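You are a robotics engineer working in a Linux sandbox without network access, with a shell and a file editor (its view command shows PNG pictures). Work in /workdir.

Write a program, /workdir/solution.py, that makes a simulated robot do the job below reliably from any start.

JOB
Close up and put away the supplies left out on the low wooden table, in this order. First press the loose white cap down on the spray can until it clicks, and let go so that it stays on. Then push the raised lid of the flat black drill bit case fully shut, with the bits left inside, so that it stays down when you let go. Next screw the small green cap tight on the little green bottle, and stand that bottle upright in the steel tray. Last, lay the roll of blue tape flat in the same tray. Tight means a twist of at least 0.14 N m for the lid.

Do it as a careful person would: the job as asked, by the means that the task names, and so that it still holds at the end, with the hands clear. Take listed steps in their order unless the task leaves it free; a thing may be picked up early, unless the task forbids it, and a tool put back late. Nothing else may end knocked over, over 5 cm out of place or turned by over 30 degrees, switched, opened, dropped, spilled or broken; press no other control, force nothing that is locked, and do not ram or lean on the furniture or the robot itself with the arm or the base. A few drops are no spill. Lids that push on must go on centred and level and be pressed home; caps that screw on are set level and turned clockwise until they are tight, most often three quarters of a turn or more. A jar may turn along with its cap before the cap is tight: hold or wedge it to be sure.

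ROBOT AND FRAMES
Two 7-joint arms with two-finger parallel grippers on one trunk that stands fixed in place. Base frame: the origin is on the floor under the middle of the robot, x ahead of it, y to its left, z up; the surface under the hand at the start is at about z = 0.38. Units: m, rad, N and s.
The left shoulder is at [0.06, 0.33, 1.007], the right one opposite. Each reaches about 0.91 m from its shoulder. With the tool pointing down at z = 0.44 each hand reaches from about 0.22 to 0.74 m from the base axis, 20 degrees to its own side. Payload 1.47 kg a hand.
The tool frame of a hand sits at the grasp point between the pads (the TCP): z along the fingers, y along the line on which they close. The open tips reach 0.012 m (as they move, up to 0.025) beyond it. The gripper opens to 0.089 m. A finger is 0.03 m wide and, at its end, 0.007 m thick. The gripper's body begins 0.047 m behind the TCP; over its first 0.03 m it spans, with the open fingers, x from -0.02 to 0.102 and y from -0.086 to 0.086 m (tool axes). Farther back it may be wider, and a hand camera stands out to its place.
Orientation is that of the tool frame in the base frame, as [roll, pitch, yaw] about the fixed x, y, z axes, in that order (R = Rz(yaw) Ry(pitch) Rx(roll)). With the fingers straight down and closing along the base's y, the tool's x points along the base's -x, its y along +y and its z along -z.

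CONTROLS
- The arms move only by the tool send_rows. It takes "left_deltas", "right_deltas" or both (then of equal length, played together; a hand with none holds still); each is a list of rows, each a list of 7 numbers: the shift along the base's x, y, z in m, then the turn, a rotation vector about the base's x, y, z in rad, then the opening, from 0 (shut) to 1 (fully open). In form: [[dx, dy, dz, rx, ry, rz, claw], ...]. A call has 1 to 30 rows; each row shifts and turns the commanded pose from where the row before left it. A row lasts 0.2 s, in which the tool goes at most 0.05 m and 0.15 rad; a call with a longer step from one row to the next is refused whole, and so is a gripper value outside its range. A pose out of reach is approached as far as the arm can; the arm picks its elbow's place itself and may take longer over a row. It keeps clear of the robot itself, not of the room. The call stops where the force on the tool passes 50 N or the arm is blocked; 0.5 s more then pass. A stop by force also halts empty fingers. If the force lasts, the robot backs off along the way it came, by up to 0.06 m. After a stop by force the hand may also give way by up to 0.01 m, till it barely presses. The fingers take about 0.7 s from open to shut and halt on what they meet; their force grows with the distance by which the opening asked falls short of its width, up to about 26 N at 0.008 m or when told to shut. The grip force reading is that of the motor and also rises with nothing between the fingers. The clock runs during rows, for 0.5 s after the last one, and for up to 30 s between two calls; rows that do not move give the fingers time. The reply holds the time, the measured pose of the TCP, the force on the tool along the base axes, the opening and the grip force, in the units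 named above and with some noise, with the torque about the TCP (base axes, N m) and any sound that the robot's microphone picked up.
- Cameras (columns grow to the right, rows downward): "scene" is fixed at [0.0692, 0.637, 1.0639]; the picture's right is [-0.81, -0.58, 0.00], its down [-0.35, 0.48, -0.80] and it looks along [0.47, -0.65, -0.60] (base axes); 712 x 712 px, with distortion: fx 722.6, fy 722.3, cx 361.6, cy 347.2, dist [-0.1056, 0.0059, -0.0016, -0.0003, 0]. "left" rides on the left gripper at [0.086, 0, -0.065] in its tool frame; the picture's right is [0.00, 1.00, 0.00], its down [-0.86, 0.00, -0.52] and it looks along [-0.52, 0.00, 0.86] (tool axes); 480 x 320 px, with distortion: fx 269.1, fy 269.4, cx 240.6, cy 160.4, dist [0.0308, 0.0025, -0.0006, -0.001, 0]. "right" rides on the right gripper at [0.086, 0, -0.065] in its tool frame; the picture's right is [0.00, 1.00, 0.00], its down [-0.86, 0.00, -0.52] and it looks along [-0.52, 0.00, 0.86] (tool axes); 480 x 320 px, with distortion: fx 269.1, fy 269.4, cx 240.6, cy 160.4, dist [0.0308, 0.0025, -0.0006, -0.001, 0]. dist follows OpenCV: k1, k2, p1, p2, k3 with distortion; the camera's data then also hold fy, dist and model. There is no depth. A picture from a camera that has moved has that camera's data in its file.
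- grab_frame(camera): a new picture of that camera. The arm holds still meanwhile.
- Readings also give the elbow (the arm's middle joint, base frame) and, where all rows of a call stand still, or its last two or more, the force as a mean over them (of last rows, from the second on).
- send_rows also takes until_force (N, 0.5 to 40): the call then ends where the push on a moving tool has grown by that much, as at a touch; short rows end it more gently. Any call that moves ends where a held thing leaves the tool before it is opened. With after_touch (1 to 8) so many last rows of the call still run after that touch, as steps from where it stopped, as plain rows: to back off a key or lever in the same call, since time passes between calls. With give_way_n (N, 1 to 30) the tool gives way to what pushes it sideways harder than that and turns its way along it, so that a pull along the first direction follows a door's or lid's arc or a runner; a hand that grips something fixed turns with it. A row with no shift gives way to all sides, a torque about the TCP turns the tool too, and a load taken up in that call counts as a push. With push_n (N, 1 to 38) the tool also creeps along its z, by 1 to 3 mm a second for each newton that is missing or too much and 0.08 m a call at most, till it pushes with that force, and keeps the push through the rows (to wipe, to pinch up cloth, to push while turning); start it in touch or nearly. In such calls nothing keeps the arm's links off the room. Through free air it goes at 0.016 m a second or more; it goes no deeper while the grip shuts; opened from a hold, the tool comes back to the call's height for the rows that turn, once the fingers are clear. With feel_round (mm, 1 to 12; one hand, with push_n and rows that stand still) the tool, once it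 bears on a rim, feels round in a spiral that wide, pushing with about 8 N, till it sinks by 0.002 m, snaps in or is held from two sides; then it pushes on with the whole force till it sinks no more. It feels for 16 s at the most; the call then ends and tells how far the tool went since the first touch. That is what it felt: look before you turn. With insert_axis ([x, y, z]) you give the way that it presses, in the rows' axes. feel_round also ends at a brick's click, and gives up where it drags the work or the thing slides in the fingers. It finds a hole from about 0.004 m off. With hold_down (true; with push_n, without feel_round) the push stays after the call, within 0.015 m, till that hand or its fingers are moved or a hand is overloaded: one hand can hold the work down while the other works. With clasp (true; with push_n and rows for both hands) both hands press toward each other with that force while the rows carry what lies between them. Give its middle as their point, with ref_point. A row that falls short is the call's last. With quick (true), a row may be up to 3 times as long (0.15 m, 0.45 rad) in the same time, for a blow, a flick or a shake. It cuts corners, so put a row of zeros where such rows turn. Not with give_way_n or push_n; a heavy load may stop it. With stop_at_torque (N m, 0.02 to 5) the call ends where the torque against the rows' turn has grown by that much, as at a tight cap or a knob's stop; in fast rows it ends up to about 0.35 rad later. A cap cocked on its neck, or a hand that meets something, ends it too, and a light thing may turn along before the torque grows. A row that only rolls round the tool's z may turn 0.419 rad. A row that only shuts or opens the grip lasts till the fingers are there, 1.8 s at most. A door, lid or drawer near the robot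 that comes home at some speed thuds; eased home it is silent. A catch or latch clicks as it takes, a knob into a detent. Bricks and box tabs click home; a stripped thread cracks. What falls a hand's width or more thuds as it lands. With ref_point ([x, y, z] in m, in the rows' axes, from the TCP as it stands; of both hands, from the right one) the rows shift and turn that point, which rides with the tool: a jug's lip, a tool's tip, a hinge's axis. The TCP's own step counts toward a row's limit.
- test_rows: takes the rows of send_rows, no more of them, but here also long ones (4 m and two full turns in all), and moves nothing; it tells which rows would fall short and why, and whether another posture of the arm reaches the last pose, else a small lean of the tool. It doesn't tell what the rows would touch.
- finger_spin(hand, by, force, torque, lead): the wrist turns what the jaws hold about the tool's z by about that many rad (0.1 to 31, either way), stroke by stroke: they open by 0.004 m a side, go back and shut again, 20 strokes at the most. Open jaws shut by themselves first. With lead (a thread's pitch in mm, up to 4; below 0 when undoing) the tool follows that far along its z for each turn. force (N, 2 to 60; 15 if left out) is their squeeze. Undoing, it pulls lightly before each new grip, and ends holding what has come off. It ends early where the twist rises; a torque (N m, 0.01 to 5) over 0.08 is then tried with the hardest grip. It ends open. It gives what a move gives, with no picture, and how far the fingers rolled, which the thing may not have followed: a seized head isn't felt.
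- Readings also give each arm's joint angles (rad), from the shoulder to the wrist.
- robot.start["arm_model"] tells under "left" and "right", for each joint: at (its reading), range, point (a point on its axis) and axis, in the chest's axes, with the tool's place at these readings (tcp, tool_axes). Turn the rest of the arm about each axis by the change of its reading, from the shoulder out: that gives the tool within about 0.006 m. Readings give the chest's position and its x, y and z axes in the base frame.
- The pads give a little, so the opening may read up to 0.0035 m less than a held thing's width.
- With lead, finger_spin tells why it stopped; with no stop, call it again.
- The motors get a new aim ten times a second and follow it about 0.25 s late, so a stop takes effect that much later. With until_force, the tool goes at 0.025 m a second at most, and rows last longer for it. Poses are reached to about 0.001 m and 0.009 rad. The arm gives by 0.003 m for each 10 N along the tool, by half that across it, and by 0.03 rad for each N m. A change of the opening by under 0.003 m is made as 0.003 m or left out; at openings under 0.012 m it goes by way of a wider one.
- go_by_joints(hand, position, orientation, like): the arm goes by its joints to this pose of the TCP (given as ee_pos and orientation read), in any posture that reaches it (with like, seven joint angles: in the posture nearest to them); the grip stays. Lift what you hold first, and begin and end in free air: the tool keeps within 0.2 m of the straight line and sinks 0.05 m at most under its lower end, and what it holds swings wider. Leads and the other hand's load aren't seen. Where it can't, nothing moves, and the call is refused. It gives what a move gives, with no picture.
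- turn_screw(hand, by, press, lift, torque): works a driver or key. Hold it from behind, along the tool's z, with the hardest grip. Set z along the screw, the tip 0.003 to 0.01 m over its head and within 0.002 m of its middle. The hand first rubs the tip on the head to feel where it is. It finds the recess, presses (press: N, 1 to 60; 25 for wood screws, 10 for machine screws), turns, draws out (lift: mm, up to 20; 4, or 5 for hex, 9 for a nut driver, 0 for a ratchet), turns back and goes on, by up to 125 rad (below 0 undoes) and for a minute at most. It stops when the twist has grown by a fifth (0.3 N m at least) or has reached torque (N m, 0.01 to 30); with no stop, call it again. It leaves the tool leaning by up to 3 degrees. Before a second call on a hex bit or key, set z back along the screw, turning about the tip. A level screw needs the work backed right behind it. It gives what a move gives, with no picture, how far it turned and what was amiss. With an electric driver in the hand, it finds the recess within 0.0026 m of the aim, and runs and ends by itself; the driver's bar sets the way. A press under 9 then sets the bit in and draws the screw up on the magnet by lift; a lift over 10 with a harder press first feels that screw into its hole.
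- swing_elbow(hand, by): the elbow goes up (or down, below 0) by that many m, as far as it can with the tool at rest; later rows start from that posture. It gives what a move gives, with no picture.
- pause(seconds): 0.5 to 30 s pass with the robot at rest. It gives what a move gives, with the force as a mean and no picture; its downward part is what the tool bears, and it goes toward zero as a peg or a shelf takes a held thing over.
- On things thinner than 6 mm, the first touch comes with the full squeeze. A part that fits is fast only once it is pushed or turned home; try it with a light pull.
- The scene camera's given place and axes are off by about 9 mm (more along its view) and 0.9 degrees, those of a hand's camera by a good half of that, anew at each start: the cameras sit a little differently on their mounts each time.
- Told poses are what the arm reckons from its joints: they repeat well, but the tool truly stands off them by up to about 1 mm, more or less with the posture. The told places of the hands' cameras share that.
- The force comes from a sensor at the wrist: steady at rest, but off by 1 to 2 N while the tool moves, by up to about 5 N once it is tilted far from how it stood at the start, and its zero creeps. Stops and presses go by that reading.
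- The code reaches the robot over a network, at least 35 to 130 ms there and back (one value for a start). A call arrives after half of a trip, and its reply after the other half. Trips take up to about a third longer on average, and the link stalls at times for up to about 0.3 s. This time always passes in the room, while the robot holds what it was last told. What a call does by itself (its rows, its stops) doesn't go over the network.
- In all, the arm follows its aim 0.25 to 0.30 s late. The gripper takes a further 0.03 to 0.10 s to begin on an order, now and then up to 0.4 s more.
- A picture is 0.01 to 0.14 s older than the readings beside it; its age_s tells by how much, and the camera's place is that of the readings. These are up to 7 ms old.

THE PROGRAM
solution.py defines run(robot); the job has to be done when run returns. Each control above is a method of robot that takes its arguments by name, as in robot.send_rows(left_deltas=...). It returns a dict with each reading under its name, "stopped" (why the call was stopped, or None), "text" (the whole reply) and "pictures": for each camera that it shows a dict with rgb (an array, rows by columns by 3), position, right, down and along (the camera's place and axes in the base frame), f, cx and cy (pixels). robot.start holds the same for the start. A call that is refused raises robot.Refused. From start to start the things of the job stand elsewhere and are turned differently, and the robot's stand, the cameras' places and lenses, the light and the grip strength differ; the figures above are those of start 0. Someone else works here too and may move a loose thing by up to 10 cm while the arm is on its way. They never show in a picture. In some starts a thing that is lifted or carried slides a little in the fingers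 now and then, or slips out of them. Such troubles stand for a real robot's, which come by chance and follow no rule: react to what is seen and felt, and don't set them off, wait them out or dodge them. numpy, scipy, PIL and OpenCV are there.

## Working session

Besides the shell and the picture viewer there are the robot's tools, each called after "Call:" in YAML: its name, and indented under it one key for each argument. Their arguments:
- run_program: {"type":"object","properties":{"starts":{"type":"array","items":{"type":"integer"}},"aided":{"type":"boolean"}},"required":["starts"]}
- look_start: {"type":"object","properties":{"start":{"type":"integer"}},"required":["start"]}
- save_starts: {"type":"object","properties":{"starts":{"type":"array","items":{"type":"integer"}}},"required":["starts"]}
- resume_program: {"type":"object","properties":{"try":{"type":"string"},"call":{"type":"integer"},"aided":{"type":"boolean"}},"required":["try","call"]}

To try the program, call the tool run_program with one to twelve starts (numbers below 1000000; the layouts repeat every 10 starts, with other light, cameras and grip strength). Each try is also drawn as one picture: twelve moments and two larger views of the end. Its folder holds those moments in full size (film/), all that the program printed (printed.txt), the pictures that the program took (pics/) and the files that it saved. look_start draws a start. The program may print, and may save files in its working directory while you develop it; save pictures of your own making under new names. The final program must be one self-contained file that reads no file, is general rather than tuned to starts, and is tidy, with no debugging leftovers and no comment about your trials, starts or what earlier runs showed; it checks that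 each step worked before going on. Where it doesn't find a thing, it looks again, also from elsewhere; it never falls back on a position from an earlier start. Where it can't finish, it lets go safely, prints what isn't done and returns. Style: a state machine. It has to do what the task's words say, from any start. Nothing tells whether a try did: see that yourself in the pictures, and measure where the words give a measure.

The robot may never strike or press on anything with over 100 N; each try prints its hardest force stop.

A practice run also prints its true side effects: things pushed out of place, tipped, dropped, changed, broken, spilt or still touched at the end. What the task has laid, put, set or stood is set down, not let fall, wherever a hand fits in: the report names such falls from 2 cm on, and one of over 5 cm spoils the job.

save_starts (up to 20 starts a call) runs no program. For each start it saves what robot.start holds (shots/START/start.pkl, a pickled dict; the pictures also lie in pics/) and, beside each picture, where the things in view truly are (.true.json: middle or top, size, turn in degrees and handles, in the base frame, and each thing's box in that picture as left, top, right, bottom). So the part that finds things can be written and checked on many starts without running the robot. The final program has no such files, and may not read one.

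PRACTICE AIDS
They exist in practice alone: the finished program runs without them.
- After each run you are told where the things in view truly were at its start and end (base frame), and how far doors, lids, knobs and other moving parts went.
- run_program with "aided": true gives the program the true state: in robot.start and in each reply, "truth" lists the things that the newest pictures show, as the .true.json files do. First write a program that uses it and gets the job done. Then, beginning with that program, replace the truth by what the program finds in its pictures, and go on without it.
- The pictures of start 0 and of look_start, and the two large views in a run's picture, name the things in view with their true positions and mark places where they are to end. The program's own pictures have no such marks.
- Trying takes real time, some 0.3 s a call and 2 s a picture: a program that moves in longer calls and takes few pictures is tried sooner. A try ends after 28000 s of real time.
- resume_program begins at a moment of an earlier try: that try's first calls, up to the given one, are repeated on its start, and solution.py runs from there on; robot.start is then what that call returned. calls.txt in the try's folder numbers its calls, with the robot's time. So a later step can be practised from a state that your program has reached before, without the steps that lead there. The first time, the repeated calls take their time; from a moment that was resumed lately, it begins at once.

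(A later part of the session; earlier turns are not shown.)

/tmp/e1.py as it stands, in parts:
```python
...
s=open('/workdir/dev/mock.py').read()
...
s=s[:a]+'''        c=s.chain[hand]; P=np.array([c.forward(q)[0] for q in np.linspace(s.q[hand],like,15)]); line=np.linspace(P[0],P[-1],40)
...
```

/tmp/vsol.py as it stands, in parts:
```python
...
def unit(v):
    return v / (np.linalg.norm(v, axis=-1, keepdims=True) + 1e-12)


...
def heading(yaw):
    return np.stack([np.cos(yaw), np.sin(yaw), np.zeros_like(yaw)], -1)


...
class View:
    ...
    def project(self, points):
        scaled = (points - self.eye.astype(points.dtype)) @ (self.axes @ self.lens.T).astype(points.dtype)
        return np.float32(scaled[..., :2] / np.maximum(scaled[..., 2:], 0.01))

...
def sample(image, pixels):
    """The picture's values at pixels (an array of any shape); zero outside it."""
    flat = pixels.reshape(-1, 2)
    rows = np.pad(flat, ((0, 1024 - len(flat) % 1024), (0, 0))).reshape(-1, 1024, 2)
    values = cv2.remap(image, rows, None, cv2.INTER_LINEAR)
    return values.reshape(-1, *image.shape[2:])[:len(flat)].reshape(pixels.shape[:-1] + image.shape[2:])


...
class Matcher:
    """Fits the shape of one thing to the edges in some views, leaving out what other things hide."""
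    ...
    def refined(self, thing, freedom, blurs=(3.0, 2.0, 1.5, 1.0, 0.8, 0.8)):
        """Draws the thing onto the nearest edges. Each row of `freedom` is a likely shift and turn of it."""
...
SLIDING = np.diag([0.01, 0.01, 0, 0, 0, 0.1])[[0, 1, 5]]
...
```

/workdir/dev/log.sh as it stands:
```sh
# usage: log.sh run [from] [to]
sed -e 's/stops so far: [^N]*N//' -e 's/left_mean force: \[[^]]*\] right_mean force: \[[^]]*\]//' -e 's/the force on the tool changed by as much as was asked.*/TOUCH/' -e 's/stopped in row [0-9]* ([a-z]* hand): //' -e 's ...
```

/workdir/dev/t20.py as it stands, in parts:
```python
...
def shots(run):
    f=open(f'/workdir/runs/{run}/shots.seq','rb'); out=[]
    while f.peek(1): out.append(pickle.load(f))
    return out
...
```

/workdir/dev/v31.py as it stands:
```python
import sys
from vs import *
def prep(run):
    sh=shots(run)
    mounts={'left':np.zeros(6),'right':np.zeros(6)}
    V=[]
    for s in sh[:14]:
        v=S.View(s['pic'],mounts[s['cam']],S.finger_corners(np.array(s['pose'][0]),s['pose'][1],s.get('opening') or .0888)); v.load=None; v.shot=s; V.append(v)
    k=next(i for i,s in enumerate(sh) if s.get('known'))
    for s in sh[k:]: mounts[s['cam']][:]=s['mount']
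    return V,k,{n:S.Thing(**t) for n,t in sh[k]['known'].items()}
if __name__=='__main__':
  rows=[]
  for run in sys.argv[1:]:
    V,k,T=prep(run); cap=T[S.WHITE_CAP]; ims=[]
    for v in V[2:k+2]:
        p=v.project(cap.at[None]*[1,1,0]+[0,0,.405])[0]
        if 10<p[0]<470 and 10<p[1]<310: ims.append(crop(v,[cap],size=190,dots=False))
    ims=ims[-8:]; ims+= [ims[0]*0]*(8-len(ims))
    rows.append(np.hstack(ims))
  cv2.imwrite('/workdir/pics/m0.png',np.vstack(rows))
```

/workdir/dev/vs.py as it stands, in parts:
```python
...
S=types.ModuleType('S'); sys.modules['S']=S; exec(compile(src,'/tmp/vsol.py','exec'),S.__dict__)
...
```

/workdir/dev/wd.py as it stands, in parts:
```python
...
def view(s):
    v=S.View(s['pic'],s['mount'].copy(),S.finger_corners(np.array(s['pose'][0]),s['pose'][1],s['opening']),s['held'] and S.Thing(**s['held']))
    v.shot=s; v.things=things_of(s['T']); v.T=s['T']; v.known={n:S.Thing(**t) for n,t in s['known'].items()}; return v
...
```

View /workdir/pics/m0.png

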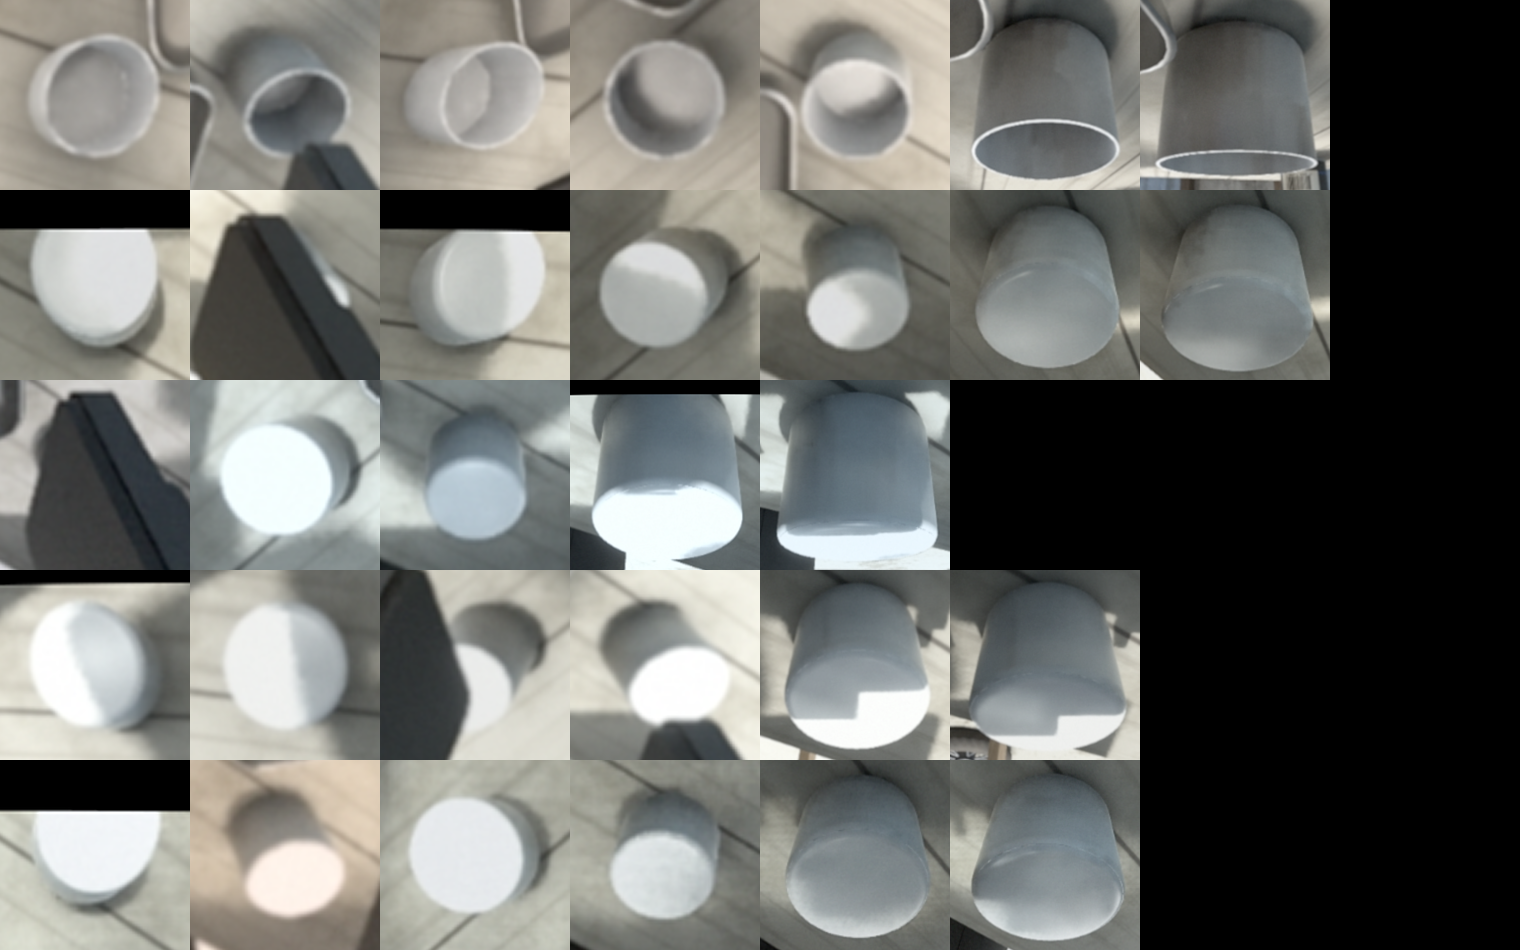

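```bash
cd /workdir/dev; sed -n 1,95p parts/b_camera.py; sh log.sh 054_start410 | grep -v '^    [lr] ' | head -70
```

```text
# ---------------------------------------------------------------- cameras

EDGE, FINE, COARSE = 0.03, 0.7, 2.0
TINTS = np.float32([[1 / 3, 1 / 3, 1 / 3], [-0.5, 1, -0.5], [-1, 0, 1]])


class View:
    """A hand camera's picture. `mount` says how far that camera truly sits from its told place.

    `tints` holds brightness, greenness and blueness, `edges` the doubled direction of each edge,
    `clear` the pixels that the fingers leave free, and `burnt` those where glare leaves nothing to see.
    """

    def __init__(self, picture, mount, fingers, load=None):
        self.lens = np.array([[picture['f'], 0, picture['cx']], [0, picture['fy'], picture['cy']], [0, 0, 1]])
        self.told = np.array(picture['position']), np.array([picture[k] for k in ('right', 'down', 'along')]).T
        self.mount, self.sway, self.load = mount, np.zeros(6), load
        rgb, inside = (cv2.undistort(image.astype(np.float32), self.lens, np.array(picture['dist']))
                       for image in (picture['rgb'], np.ones(picture['rgb'].shape[:2])))
        self.rgb = rgb  #DEV
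        self.tints = np.log(cv2.GaussianBlur(rgb, (0, 0), 0.7) + 12) @ TINTS.T
        self.clear = cv2.erode(np.float32(inside > 0.99), np.ones((5, 5)), borderValue=0)
        self.burnt = cv2.erode(np.float32(rgb.min(-1) > 232), np.ones((5, 5)))
        for corners in fingers:
            self.hide(self.clear, corners, 0.0)
        gx, gy = (cv2.Sobel(self.tints, -1, *order, scale=1 / 8) for order in ((1, 0), (0, 1)))
        strength = (gx * gx + gy * gy).sum(2)[..., None] + EDGE ** 2
        edges = np.stack([gx * gx - gy * gy, 2 * gx * gy], -1).sum(2) / strength
        self.edges = {blur: cv2.GaussianBlur(edges, (0, 0), blur) for blur in (FINE, COARSE)}

    @property
    def eye(self):
        return self.told[0] + self.told[1] @ (self.mount + self.sway)[:3]

    @property
    def axes(self):
        return self.told[1] @ Rotation.from_rotvec((self.mount + self.sway)[3:]).as_matrix()

    def project(self, points):
        scaled = (points - self.eye.astype(points.dtype)) @ (self.axes @ self.lens.T).astype(points.dtype)
        return np.float32(scaled[..., :2] / np.maximum(scaled[..., 2:], 0.01))

    def hide(self, mask, corners, value):
        """Marks what a convex body with these corners covers."""
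        corners = corners[(corners - self.eye) @ self.axes[:, 2] > 0.01]
        if len(corners):
            hull = cv2.convexHull(np.int32(self.project(corners)))
            cv2.fillConvexPoly(mask, hull, value)
            cv2.polylines(mask, [hull], True, value, 4)

    def shift_on_table(self, points):
        """How the points seen on the table move (x, y) with each of the six errors of the camera's place."""
        rays = points - self.eye
        shifts, turns = np.broadcast_to(self.axes.T, (len(rays), 3, 3)), np.cross(self.axes.T, rays[:, None])
        moves = np.concatenate([shifts, turns], 1)
        return np.swapaxes(moves - moves[..., 2:] * (rays / rays[:, 2:])[:, None], 1, 2)[:, :2]


def sample(image, pixels):
    """The picture's values at pixels (an array of any shape); zero outside it."""
    flat = pixels.reshape(-1, 2)
    rows = np.pad(flat, ((0, 1024 - len(flat) % 1024), (0, 0))).reshape(-1, 1024, 2)
    values = cv2.remap(image, rows, None, cv2.INTER_LINEAR)
    return values.reshape(-1, *image.shape[2:])[:len(flat)].reshape(pixels.shape[:-1] + image.shape[2:])


def table_map(step):
    """Points on the plane of the table top, all over the arms' reach."""
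    x, y = np.meshgrid(np.arange(0.1, 0.9, step), np.arange(-0.7, 0.7, step))
    return np.stack([x, y, np.full_like(x, TABLE)], -1).astype(np.float32)


def wall_line(views):
    """The heading and the distance of the wall: it looks bluer than the table that stands against it."""
    offsets, best = np.arange(0.35, 0.95, 0.003), (0.0, None)
    lines = grid(offsets, np.linspace(-0.6, 0.6, 61), [TABLE]).reshape(len(offsets), -1, 3)
    for yaw in np.arange(-1.4, 1.4, 0.01):
        points, fit = np.float32(lines @ turned(yaw).T), 0.0
        for view in views:
            pixels = view.project(points)
            blue, clear = sample(view.tints, pixels)[..., 2], sample(view.clear, pixels)
            step = 2 * (blue[5:-3] - blue[3:-5]) + blue[8:] - blue[:-8]
            fit = fit + np.sum(np.tanh(step / 0.4) * clear[8:] * clear[:-8], 1)
        best = max(best, (fit.max(), (yaw, offsets[fit.argmax() + 4] + WALL_GAP)), key=lambda item: item[0])
    print('    wall', best)  #DEV
    return best[1] if best[0] > 8 * len(views) else None


def grain_matches(views, wall, reach):
    """Patches of the table top that two views both show: (views, place, shift, how sharply it is told)."""
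    step, half = 0.00125, 14
    points, maps = table_map(step), []
    for view in views:
1 survey
2 look 0
3 look 1
4 wall (np.float32(32.53575),(np.float64(-0.5599999999999992),np.float64(0.6420000000000002)))
5 l 114.9 [0.4205,0.3297,0.7598] yaw 0.55 tilt 0.01 F [0.2,0.0,-0.6] Tz 0.0 o 0.089 q [-0.2,0.1,0.1,2.6,-0.0,0.4,-2.6]
6 take up [-0.15   0.103  0.143  2.644 -0.031  0.4   -2.566] [-0.5568  0.2043  0.5     2.4936 -0.0054  0.6449 -2.644 ]
7 l 116.1 [0.4201,0.3305,0.7598] yaw 0.55 tilt 0.20 F [0.6,0.2,-0.1] Tz -0.02 o 0.089 q [-0.5,0.2,0.5,2.5,-0.0,0.6,-2.6]
8 l 116.9 [0.4199,0.3294,0.7598] yaw 0.54 tilt 0.20 F [0.3,-0.1,0.0] Tz -0.02 o 0.089 q [-0.6,0.2,0.5,2.5,0.0,0.6,-2.7]
9 look 2
10 r 118.2 [0.4203,-0.2292,0.7596] yaw -0.28 tilt 0.01 F [0.2,0.2,-0.4] Tz 0.0 o 0.089 q [-0.3,0.2,0.5,2.6,-0.2,0.4,-2.4]
11 take up [-0.253  0.157  0.499  2.592 -0.202  0.422 -2.438] [-0.2854  0.2424  0.5     2.4441 -0.0346  0.6612 -2.6201]
12 r 119.3 [0.4197,-0.2304,0.7598] yaw -0.28 tilt 0.20 F [0.1,-0.4,-0.4] Tz 0.0 o 0.089 q [-0.3,0.2,0.5,2.4,-0.1,0.7,-2.6]
13 r 120.1 [0.4198,-0.2302,0.7605] yaw -0.28 tilt 0.20 F [0.0,-0.5,-0.4] Tz -0.01 o 0.089 q [-0.3,0.2,0.5,2.4,-0.1,0.7,-2.6]
14 look 3
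15 r 121.5 [0.39,-0.3302,0.7801] yaw -0.55 tilt 0.01 F [0.6,-0.1,0.0] Tz 0.0 o 0.089 q [-0.4,-0.1,0.5,2.7,0.1,0.4,-2.6]
16 try left cost 0.30 [ 0.55    0.12    0.74   -0.2549 -0.05  ]
17 l 124.6 [0.5493,0.1201,0.7405] yaw -0.25 tilt 0.06 F [0.6,0.3,-0.2] Tz 0.0 o 0.089 q [-0.1,0.7,0.5,1.9,-0.5,0.8,-2.7]
18 look 4
19 try left cost 0.65 [ 0.45  0.08  0.74  1.33 -0.3 ]
20 l 129.1 [0.4502,0.0783,0.74] yaw 1.33 tilt 0.30 F [0.5,0.0,-0.9] Tz -0.03 o 0.089 q [-0.1,0.5,0.6,2.3,0.2,0.4,-1.6]
21 look 5
22 try left cost 0.48 [ 0.55    0.12    0.74    3.1951 -0.1   ]
23 l 133.4 [0.5509,0.1202,0.74] yaw -3.09 tilt 0.11 F [0.2,-0.1,-0.6] Tz 0.01 o 0.089 q [0.8,0.6,-0.3,2.1,0.3,0.5,0.3]
24 look 6
25 l 139.1 [0.4215,0.3304,0.7594] yaw 0.55 tilt 0.21 F [0.9,0.2,-0.2] Tz -0.03 o 0.089 q [-0.3,0.2,0.3,2.5,0.1,0.7,-2.7]
26 take up [-0.312  0.195  0.264  2.48   0.075  0.656 -2.704] [-0.5568  0.2043  0.5     2.4936 -0.0054  0.6449 -2.644 ]
27 l 140.2 [0.4196,0.3297,0.7602] yaw 0.55 tilt 0.20 F [0.1,0.0,-0.5] Tz -0.02 o 0.089 q [-0.5,0.2,0.5,2.5,0.0,0.6,-2.6]
28 l 141.0 [0.4207,0.3295,0.7605] yaw 0.55 tilt 0.20 F [-0.1,0.2,-0.3] Tz -0.01 o 0.089 q [-0.5,0.2,0.5,2.5,0.0,0.6,-2.6]
29 l 142.6 [0.39,0.4302,0.7798] yaw 0.84 tilt 0.00 F [0.8,-0.3,0.1] Tz -0.01 o 0.089 q [-0.6,-0.0,0.4,2.7,0.0,0.5,-2.6]
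30 try right cost 0.37 [ 0.33   -0.36    0.74   -0.4607 -0.2   ]
31 r 143.9 [0.3301,-0.3598,0.7399] yaw -0.46 tilt 0.20 F [0.1,-0.3,-0.2] Tz 0.01 o 0.089 q [-0.5,0.0,0.4,2.8,0.1,0.5,-2.9]
32 look 7
33 try right cost 0.55 [ 0.39   -0.08    0.74   -1.2517 -0.3   ]
34 r 146.3 [0.3909,-0.0795,0.74] yaw -1.26 tilt 0.30 F [0.4,-0.4,-0.1] Tz 0.01 o 0.089 q [0.0,0.3,0.6,2.5,0.4,0.3,-1.7]
35 look 8
36 try right cost 0.48 [ 0.49   -0.12    0.74   -3.1457 -0.1   ]
37 r 150.5 [0.4906,-0.121,0.7399] yaw 3.13 tilt 0.10 F [0.1,-0.2,-0.3] Tz 0.01 o 0.089 q [0.9,0.4,-0.4,2.3,0.3,0.4,0.2]
38 look 9
39 r 156.1 [0.4231,-0.2264,0.7591] yaw -0.40 tilt 0.19 F [0.2,-0.2,-0.3] Tz -0.01 o 0.089 q [0.0,0.2,0.2,2.4,0.1,0.6,-2.6]
40 r 156.9 [0.421,-0.2308,0.7603] yaw -0.28 tilt 0.20 F [0.0,-0.3,-0.7] Tz 0.01 o 0.089 q [-0.0,0.2,0.2,2.4,0.1,0.7,-2.7]
41 take up [-0.009  0.22   0.23   2.44   0.079  0.665 -2.707] [-0.2854  0.2424  0.5     2.4441 -0.0346  0.6612 -2.6201]
42 r 158.1 [0.4198,-0.2305,0.7595] yaw -0.28 tilt 0.20 F [0.1,-0.2,-0.5] Tz 0.0 o 0.089 q [-0.3,0.2,0.5,2.4,-0.0,0.7,-2.6]
43 r 158.9 [0.4199,-0.2294,0.7606] yaw -0.28 tilt 0.20 F [0.0,0.1,-0.5] Tz 0.0 o 0.089 q [-0.2,0.2,0.5,2.4,-0.0,0.7,-2.6]
44 r 160.2 [0.3895,-0.3302,0.7802] yaw -0.55 tilt 0.00 F [0.4,-0.4,-0.5] Tz -0.01 o 0.089 q [-0.4,-0.1,0.4,2.8,0.1,0.4,-2.6]
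45 calibrate 3304 good 2045 median 0.32
46 calibrate 2998 good 1856 median 0.19
47 calibrate 2769 good 1943 median 0.16
48 wall (np.float32(139.18224),(np.float64(-0.5699999999999992),np.float64(0.6330000000000002)))
49 SEE tray reach 0.65 [0.3104 0.0087 0.38  ] yaw 3.06  [0.62] err [-0.6 -0.3]
50 SEE spray can reach 0.65 [ 0.3832 -0.3954  0.38  ]   [0.61 1.   0.69] err [0.2 0.6]
51 SEE bottle reach 0.65 [0.6992 0.1691 0.38  ]   [0.71 1.   0.63] err [-0.8  0.1]
52 SEE drill bit case reach 0.65 [0.5097 0.0103 0.38  ] yaw -0.00  [0.78 0.42 0.34 0.3  0.4  0.43 1.   0.51 0.5  0.34 0.28 0.31 0.26 0.21 0.03] err [-0.3  0.3]
53 SEE tape reach 0.65 [0.4087 0.1366 0.38  ]   [0.84] err [-0.3 -0.4]
54 SEE green cap reach 0.65 [0.569  0.2496 0.38  ]   [0.78] err [-1.  -0.4]
55 SEE white cap reach 0.65 [ 0.3854 -0.0913  0.431 ]   [0.64 0.55 1.  ] err [0.4 1.7]
56 bolts [16.0579  0.9985] [[-0.029999999999999985,-0.003999999999999962],[0.02000000000000006,0.038000000000000075]]
57 set upright
58 try left cost 11.78 [ 0.3871 -0.0868  0.4119  4.35    0.65  ]
59 l 195.7 [0.3877,0.0431,0.6741] yaw -2.81 tilt 0.49 F [0.2,0.0,-0.2] Tz -0.04 o 0.089 q [0.1,0.8,0.5,2.1,0.0,0.7,0.8]
60 l 197.8 [0.3871,-0.0849,0.6389] yaw -1.93 tilt 0.64 F [0.3,0.1,0.0] Tz -0.04 o 0.089 q [0.1,1.0,0.7,2.1,0.5,0.1,1.2]
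61 l 199.4 [0.3871,-0.085,0.4805] yaw -1.93 tilt 0.65 F [-0.1,0.1,0.1] Tz -0.01 o 0.089 q [0.2,1.5,0.6,1.7,0.4,0.1,1.0]
62 look 10
63 SEE white cap reach 0.012 [ 0.3849 -0.094   0.431 ]   [0.7  1.   0.48] err [-0.1 -1. ]
64 l 201.8 [0.3871,-0.0875,0.4458] yaw -1.93 tilt 0.65 F [0.4,0.1,0.2] Tz -0.04 o 0.089 q [0.2,1.6,0.6,1.6,0.4,0.1,1.0]
65 look 11
66 SEE white cap reach 0.008 [ 0.385  -0.0943  0.431 ]   [0.67 1.   0.6 ] err [ 0.  -1.3]
67 l 204.2 [0.3863,-0.0879,0.4108] yaw -1.93 tilt 0.65 F [0.4,-0.2,0.3] Tz -0.05 o 0.089 q [0.2,1.7,0.6,1.4,0.4,0.1,1.0]
68 look 12
69 SEE white cap reach 0.008 [ 0.3843 -0.095   0.38  ]   [0.52 0.31 0.99] err [-0.7 -2. ]
70 l 205.5 [0.3869,-0.0873,0.4804] yaw -1.93 tilt 0.64 F [0.2,0.2,-0.1] Tz -0.03 o 0.089 q [0.2,1.5,0.6,1.7,0.5,0.1,1.0]
```

```bash
cd /workdir/dev; cat > v32.py <<'EOF'
import sys,pickle
from v31 import *
S.print=lambda *a:None
def ridge(view,centre):
    ring=np.float32(S.heading(np.arange(64)*np.pi/32))
    px=view.project(np.float32(centre)+0.0323*ring)
    along=np.roll(px,1,0)-np.roll(px,-1,0); n=S.unit(along[:,::-1]*np.float32([1,-1]))
    line=px[:,None]+np.arange(-5,5.1,0.5,dtype=np.float32)[:,None]*n[:,None]
    g=S.sample(view.tints,line)[...,0]; clear=S.sample(view.clear*(1-view.burnt),line).min(1)>.99
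    r=np.minimum(g[:,5:-5]-g[:,:-10],g[:,5:-5]-g[:,10:]).max(1)
    return r[clear]
out={}
runs=sorted(os.path.basename(os.path.dirname(f)) for f in glob.glob('/workdir/runs/*/shots.seq'))
runs=[r for r in runs if r[:3] in sys.argv[1].split(',')]
for run in runs:
    try: V,k,T=prep(run)
    except Exception as e: print(run,e); continue
    if S.WHITE_CAP not in T: continue
    cap=T[S.WHITE_CAP]; c=cap.at*[1,1,0]+[0,0,.431]
    others=[t for n,t in T.items() if n not in(S.WHITE_CAP,S.TRAY)]
    R=[ridge(v,c) for v in V[2:k]]
    H=[]
    for v in V[k:k+2]:
        m=S.Matcher([v],others); cp=m.refined(cap,S.SLIDING[:2]); H.append(ridge(v,cp.at*[1,1,0]+[0,0,.431]))
    out[run]=(R,H)
    a=np.concatenate(R)
    print(run,'survey n',len(a),[round(float((a>t).mean()),2) for t in(.02,.04,.08)],'hover',[(len(h),[round(float((h>t).mean()),2) for t in(.04,.08,.16)]) for h in H if len(h)],flush=True)
pickle.dump(out,open('/tmp/ridge_%s.pkl'%sys.argv[1][:3],'wb'))
EOF
OMP_NUM_THREADS=1 timeout 560 python3 v32.py 054,052,049,047 & OMP_NUM_THREADS=1 timeout 560 python3 v32.py 042,039,038,037,036 > /tmp/o49.txt; wait; cat /tmp/o49.txt
```

```text
047_start167 survey n 247 [0.04, 0.0, 0.0] hover []
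047_start168 survey n 162 [0.0, 0.0, 0.0] hover []
047_start169 survey n 139 [0.06, 0.0, 0.0] hover []
047_start170 survey n 170 [0.06, 0.01, 0.0] hover []
047_start171 survey n 124 [0.05, 0.02, 0.0] hover []
047_start172 survey n 190 [0.06, 0.05, 0.01] hover [(19, [0.0, 0.0, 0.0]), (19, [0.0, 0.0, 0.0])]
047_start173 survey n 55 [0.24, 0.18, 0.09] hover []
047_start174 survey n 187 [0.03, 0.0, 0.0] hover []
047_start175 survey n 64 [0.19, 0.12, 0.0] hover []
047_start177 survey n 50 [0.0, 0.0, 0.0] hover []
049_start300 survey n 212 [0.0, 0.0, 0.0] hover [(64, [0.0, 0.0, 0.0]), (64, [0.06, 0.0, 0.0])]
049_start301 survey n 139 [0.14, 0.06, 0.02] hover [(62, [0.03, 0.0, 0.0]), (63, [0.06, 0.02, 0.0])]
049_start302 survey n 189 [0.07, 0.03, 0.0] hover [(64, [0.0, 0.0, 0.0]), (64, [0.0, 0.0, 0.0])]
049_start303 survey n 186 [0.0, 0.0, 0.0] hover [(64, [0.02, 0.0, 0.0]), (64, [0.02, 0.0, 0.0])]
049_start304 survey n 143 [0.17, 0.1, 0.07] hover [(59, [0.2, 0.1, 0.0]), (62, [0.06, 0.05, 0.02])]
049_start305 survey n 114 [0.12, 0.06, 0.0] hover [(64, [0.06, 0.02, 0.0]), (55, [0.07, 0.07, 0.02])]
049_start306 survey n 187 [0.03, 0.01, 0.0] hover [(64, [0.09, 0.03, 0.02]), (64, [0.11, 0.08, 0.0])]
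049_start307 survey n 93 [0.1, 0.05, 0.0] hover [(44, [0.02, 0.0, 0.0]), (35, [0.06, 0.03, 0.0])]
049_start308 survey n 95 [0.05, 0.05, 0.0] hover [(60, [0.0, 0.0, 0.0]), (61, [0.02, 0.0, 0.0])]
049_start309 survey n 97 [0.0, 0.0, 0.0] hover [(58, [0.0, 0.0, 0.0]), (46, [0.0, 0.0, 0.0])]
049_start313 survey n 69 [0.06, 0.0, 0.0] hover [(64, [0.05, 0.0, 0.0]), (64, [0.05, 0.02, 0.0])]
049_start318 survey n 60 [0.0, 0.0, 0.0] hover [(64, [0.0, 0.0, 0.0]), (39, [0.03, 0.03, 0.0])]
052_start300 survey n 212 [0.0, 0.0, 0.0] hover [(64, [0.12, 0.06, 0.0]), (64, [0.11, 0.03, 0.0])]
052_start310 survey n 94 [0.03, 0.0, 0.0] hover [(64, [0.06, 0.03, 0.0]), (64, [0.08, 0.05, 0.02])]
052_start311 survey n 112 [0.0, 0.0, 0.0] hover [(59, [0.03, 0.0, 0.0]), (64, [0.09, 0.06, 0.0])]
052_start312 survey n 86 [0.12, 0.05, 0.0] hover [(64, [0.05, 0.0, 0.0]), (64, [0.12, 0.05, 0.0])]
052_start314 survey n 64 [0.05, 0.03, 0.0] hover [(35, [0.0, 0.0, 0.0]), (64, [0.0, 0.0, 0.0])]
052_start315 survey n 105 [0.18, 0.14, 0.12] hover [(55, [0.07, 0.05, 0.0]), (53, [0.09, 0.08, 0.04])]
052_start316 survey n 135 [0.13, 0.04, 0.0] hover [(57, [0.0, 0.0, 0.0]), (64, [0.02, 0.0, 0.0])]
052_start317 survey n 39 [0.03, 0.0, 0.0] hover [(59, [0.1, 0.03, 0.0]), (64, [0.16, 0.08, 0.0])]
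052_start319 survey n 201 [0.04, 0.02, 0.0] hover [(64, [0.0, 0.0, 0.0]), (64, [0.02, 0.0, 0.0])]
052_start320 survey n 112 [0.04, 0.04, 0.03] hover [(58, [0.03, 0.0, 0.0]), (62, [0.05, 0.03, 0.02])]
052_start323 survey n 50 [0.0, 0.0, 0.0] hover [(55, [0.07, 0.04, 0.0]), (60, [0.1, 0.02, 0.0])]
052_start328 survey n 88 [0.02, 0.01, 0.0] hover [(62, [0.02, 0.0, 0.0]), (64, [0.03, 0.02, 0.0])]
054_start410 survey n 337 [0.89, 0.82, 0.67] hover [(64, [0.66, 0.59, 0.55]), (64, [0.86, 0.83, 0.75])]
036_start46 survey n 98 [0.02, 0.0, 0.0] hover [(64, [0.0, 0.0, 0.0]), (61, [0.02, 0.0, 0.0])]
036_start66 survey n 172 [0.0, 0.0, 0.0] hover [(64, [0.03, 0.02, 0.0]), (59, [0.08, 0.05, 0.0])]
036_start70 survey n 87 [0.0, 0.0, 0.0] hover [(64, [0.0, 0.0, 0.0]), (64, [0.0, 0.0, 0.0])]
036_start71 survey n 136 [0.2, 0.12, 0.05] hover [(53, [0.0, 0.0, 0.0]), (32, [0.03, 0.0, 0.0])]
036_start72 survey n 171 [0.07, 0.05, 0.01] hover [(64, [0.09, 0.02, 0.0]), (45, [0.22, 0.13, 0.0])]
036_start73 survey n 78 [0.03, 0.01, 0.0] hover [(63, [0.08, 0.03, 0.0]), (60, [0.07, 0.02, 0.02])]
036_start74 survey n 139 [0.09, 0.03, 0.02] hover [(58, [0.0, 0.0, 0.0]), (54, [0.04, 0.0, 0.0])]
036_start75 survey n 65 [0.05, 0.03, 0.0] hover [(60, [0.02, 0.0, 0.0]), (54, [0.02, 0.0, 0.0])]
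036_start76 survey n 124 [0.0, 0.0, 0.0] hover [(64, [0.0, 0.0, 0.0]), (63, [0.0, 0.0, 0.0])]
036_start77 survey n 116 [0.05, 0.03, 0.0] hover [(39, [0.0, 0.0, 0.0]), (51, [0.02, 0.02, 0.0])]
036_start78 survey n 9 [0.56, 0.56, 0.56] hover [(40, [0.0, 0.0, 0.0]), (42, [0.02, 0.02, 0.0])]
036_start79 survey n 88 [0.09, 0.03, 0.0] hover [(60, [0.0, 0.0, 0.0]), (33, [0.15, 0.09, 0.0])]
037_start70 survey n 85 [0.0, 0.0, 0.0] hover [(64, [0.0, 0.0, 0.0]), (64, [0.0, 0.0, 0.0])]
037_start71 survey n 129 [0.18, 0.12, 0.04] hover [(51, [0.0, 0.0, 0.0]), (32, [0.06, 0.0, 0.0])]
037_start73 survey n 81 [0.02, 0.02, 0.0] hover [(64, [0.05, 0.03, 0.0]), (61, [0.07, 0.02, 0.02])]
037_start78 survey n 7 [0.71, 0.71, 0.57] hover [(45, [0.0, 0.0, 0.0]), (44, [0.05, 0.02, 0.0])]
037_start80 survey n 99 [0.04, 0.03, 0.0] hover [(64, [0.0, 0.0, 0.0]), (64, [0.02, 0.0, 0.0])]
037_start81 survey n 86 [0.22, 0.13, 0.01] hover [(64, [0.02, 0.0, 0.0]), (52, [0.12, 0.04, 0.0])]
037_start82 survey n 113 [0.26, 0.19, 0.0] hover [(64, [0.11, 0.05, 0.0]), (64, [0.09, 0.05, 0.0])]
037_start83 survey n 42 [0.12, 0.05, 0.0] hover [(63, [0.06, 0.02, 0.0]), (64, [0.11, 0.05, 0.0])]
037_start84 survey n 88 [0.0, 0.0, 0.0] hover [(64, [0.02, 0.0, 0.0]), (63, [0.05, 0.02, 0.0])]
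037_start85 survey n 0 [nan, nan, nan] hover [(59, [0.08, 0.0, 0.0]), (64, [0.08, 0.03, 0.0])]
037_start86 survey n 107 [0.01, 0.0, 0.0] hover [(57, [0.02, 0.02, 0.02]), (42, [0.12, 0.0, 0.0])]
037_start87 survey n 157 [0.04, 0.03, 0.0] hover [(64, [0.0, 0.0, 0.0]), (64, [0.0, 0.0, 0.0])]
038_start78 survey n 8 [0.5, 0.5, 0.38] hover [(44, [0.0, 0.0, 0.0]), (45, [0.02, 0.02, 0.0])]
038_start85 survey n 25 [0.0, 0.0, 0.0] hover [(51, [0.04, 0.0, 0.0]), (56, [0.0, 0.0, 0.0])]
038_start88 survey n 89 [0.0, 0.0, 0.0] hover [(64, [0.0, 0.0, 0.0]), (49, [0.02, 0.0, 0.0])]
038_start90 survey n 93 [0.0, 0.0, 0.0] hover [(64, [0.02, 0.0, 0.0]), (52, [0.13, 0.04, 0.0])]
038_start91 survey n 103 [0.0, 0.0, 0.0] hover [(64, [0.0, 0.0, 0.0]), (51, [0.02, 0.0, 0.0])]
038_start92 survey n 111 [0.22, 0.11, 0.05] hover [(64, [0.12, 0.03, 0.02]), (64, [0.19, 0.11, 0.0])]
038_start93 survey n 152 [0.12, 0.11, 0.05] hover [(64, [0.08, 0.02, 0.0]), (64, [0.0, 0.0, 0.0])]
038_start94 survey n 128 [0.0, 0.0, 0.0] hover [(64, [0.03, 0.02, 0.0]), (55, [0.09, 0.02, 0.0])]
038_start95 survey n 149 [0.02, 0.0, 0.0] hover [(64, [0.0, 0.0, 0.0]), (64, [0.11, 0.05, 0.02])]
038_start96 survey n 104 [0.02, 0.0, 0.0] hover [(64, [0.08, 0.05, 0.02]), (64, [0.08, 0.05, 0.03])]
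038_start97 survey n 64 [0.22, 0.16, 0.03] hover [(58, [0.0, 0.0, 0.0]), (51, [0.02, 0.0, 0.0])]
038_start98 survey n 90 [0.0, 0.0, 0.0] hover [(64, [0.05, 0.02, 0.0]), (64, [0.05, 0.0, 0.0])]
039_start100 survey n 103 [0.0, 0.0, 0.0] hover [(57, [0.09, 0.02, 0.0]), (60, [0.1, 0.07, 0.03])]
039_start101 survey n 127 [0.12, 0.1, 0.01] hover [(57, [0.0, 0.0, 0.0]), (38, [0.0, 0.0, 0.0])]
039_start102 survey n 78 [0.08, 0.03, 0.0] hover [(64, [0.08, 0.0, 0.0]), (64, [0.14, 0.08, 0.0])]
039_start103 survey n 97 [0.0, 0.0, 0.0] hover [(64, [0.05, 0.02, 0.02]), (64, [0.03, 0.02, 0.02])]
039_start104 survey n 78 [0.01, 0.0, 0.0] hover [(64, [0.03, 0.0, 0.0]), (64, [0.08, 0.02, 0.0])]
039_start105 survey n 102 [0.1, 0.04, 0.0] hover [(64, [0.03, 0.02, 0.02]), (64, [0.11, 0.05, 0.02])]
039_start106 survey n 64 [0.12, 0.02, 0.0] hover [(45, [0.04, 0.0, 0.0]), (46, [0.13, 0.02, 0.0])]
039_start107 survey n 48 [0.21, 0.1, 0.04] hover [(64, [0.02, 0.0, 0.0]), (62, [0.03, 0.0, 0.0])]
039_start108 survey n 66 [0.02, 0.02, 0.02] hover [(64, [0.0, 0.0, 0.0]), (64, [0.0, 0.0, 0.0])]
039_start109 
039_start110 survey n 100 [0.01, 0.0, 0.0] hover [(59, [0.07, 0.02, 0.0]), (61, [0.1, 0.1, 0.02])]
039_start111 survey n 170 [0.01, 0.0, 0.0] hover [(61, [0.0, 0.0, 0.0]), (62, [0.11, 0.05, 0.0])]
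042_start113 survey n 85 [0.0, 0.0, 0.0] hover [(64, [0.11, 0.03, 0.0]), (64, [0.09, 0.08, 0.0])]
042_start114 survey n 86 [0.07, 0.02, 0.0] hover [(42, [0.0, 0.0, 0.0]), (27, [0.0, 0.0, 0.0])]
042_start115 survey n 182 [0.0, 0.0, 0.0] hover [(47, [0.02, 0.0, 0.0]), (37, [0.03, 0.0, 0.0])]
042_start116 survey n 110 [0.0, 0.0, 0.0] hover [(64, [0.05, 0.02, 0.0]), (63, [0.14, 0.1, 0.0])]
042_start117 survey n 105 [0.0, 0.0, 0.0] hover [(55, [0.05, 0.0, 0.0]), (50, [0.06, 0.0, 0.0])]
042_start118 survey n 76 [0.05, 0.01, 0.0] hover [(64, [0.03, 0.0, 0.0]), (59, [0.12, 0.05, 0.02])]
042_start119 survey n 2 [0.0, 0.0, 0.0] hover [(57, [0.0, 0.0, 0.0]), (44, [0.0, 0.0, 0.0])]
042_start120 survey n 122 [0.04, 0.03, 0.0] hover [(64, [0.11, 0.03, 0.03]), (64, [0.08, 0.05, 0.03])]
042_start121 survey n 199 [0.0, 0.0, 0.0] hover [(64, [0.0, 0.0, 0.0]), (44, [0.0, 0.0, 0.0])]
042_start122 survey n 103 [0.01, 0.0, 0.0] hover [(64, [0.11, 0.02, 0.0]), (64, [0.17, 0.12, 0.03])]
042_start123 survey n 147 [0.07, 0.01, 0.01] hover [(64, [0.03, 0.02, 0.0]), (64, [0.03, 0.0, 0.0])]
042_start124 survey n 71 [0.06, 0.0, 0.0] hover [(61, [0.0, 0.0, 0.0]), (58, [0.03, 0.0, 0.0])]/workdir/dev/v32.py:27: RuntimeWarning: Mean of empty slice.
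  print(run,'survey n',len(a),[round(float((a>t).mean()),2) for t in(.02,.04,.08)],'hover',[(len(h),[round(float((h>t).mean()),2) for t in(.04,.08,.16)]) for h in H if len(h)],flush=True)
numpy/_core/_methods.py:144: RuntimeWarning: invalid value encountered in scalar divide
  ret = ret.dtype.type(ret / rcount)
```

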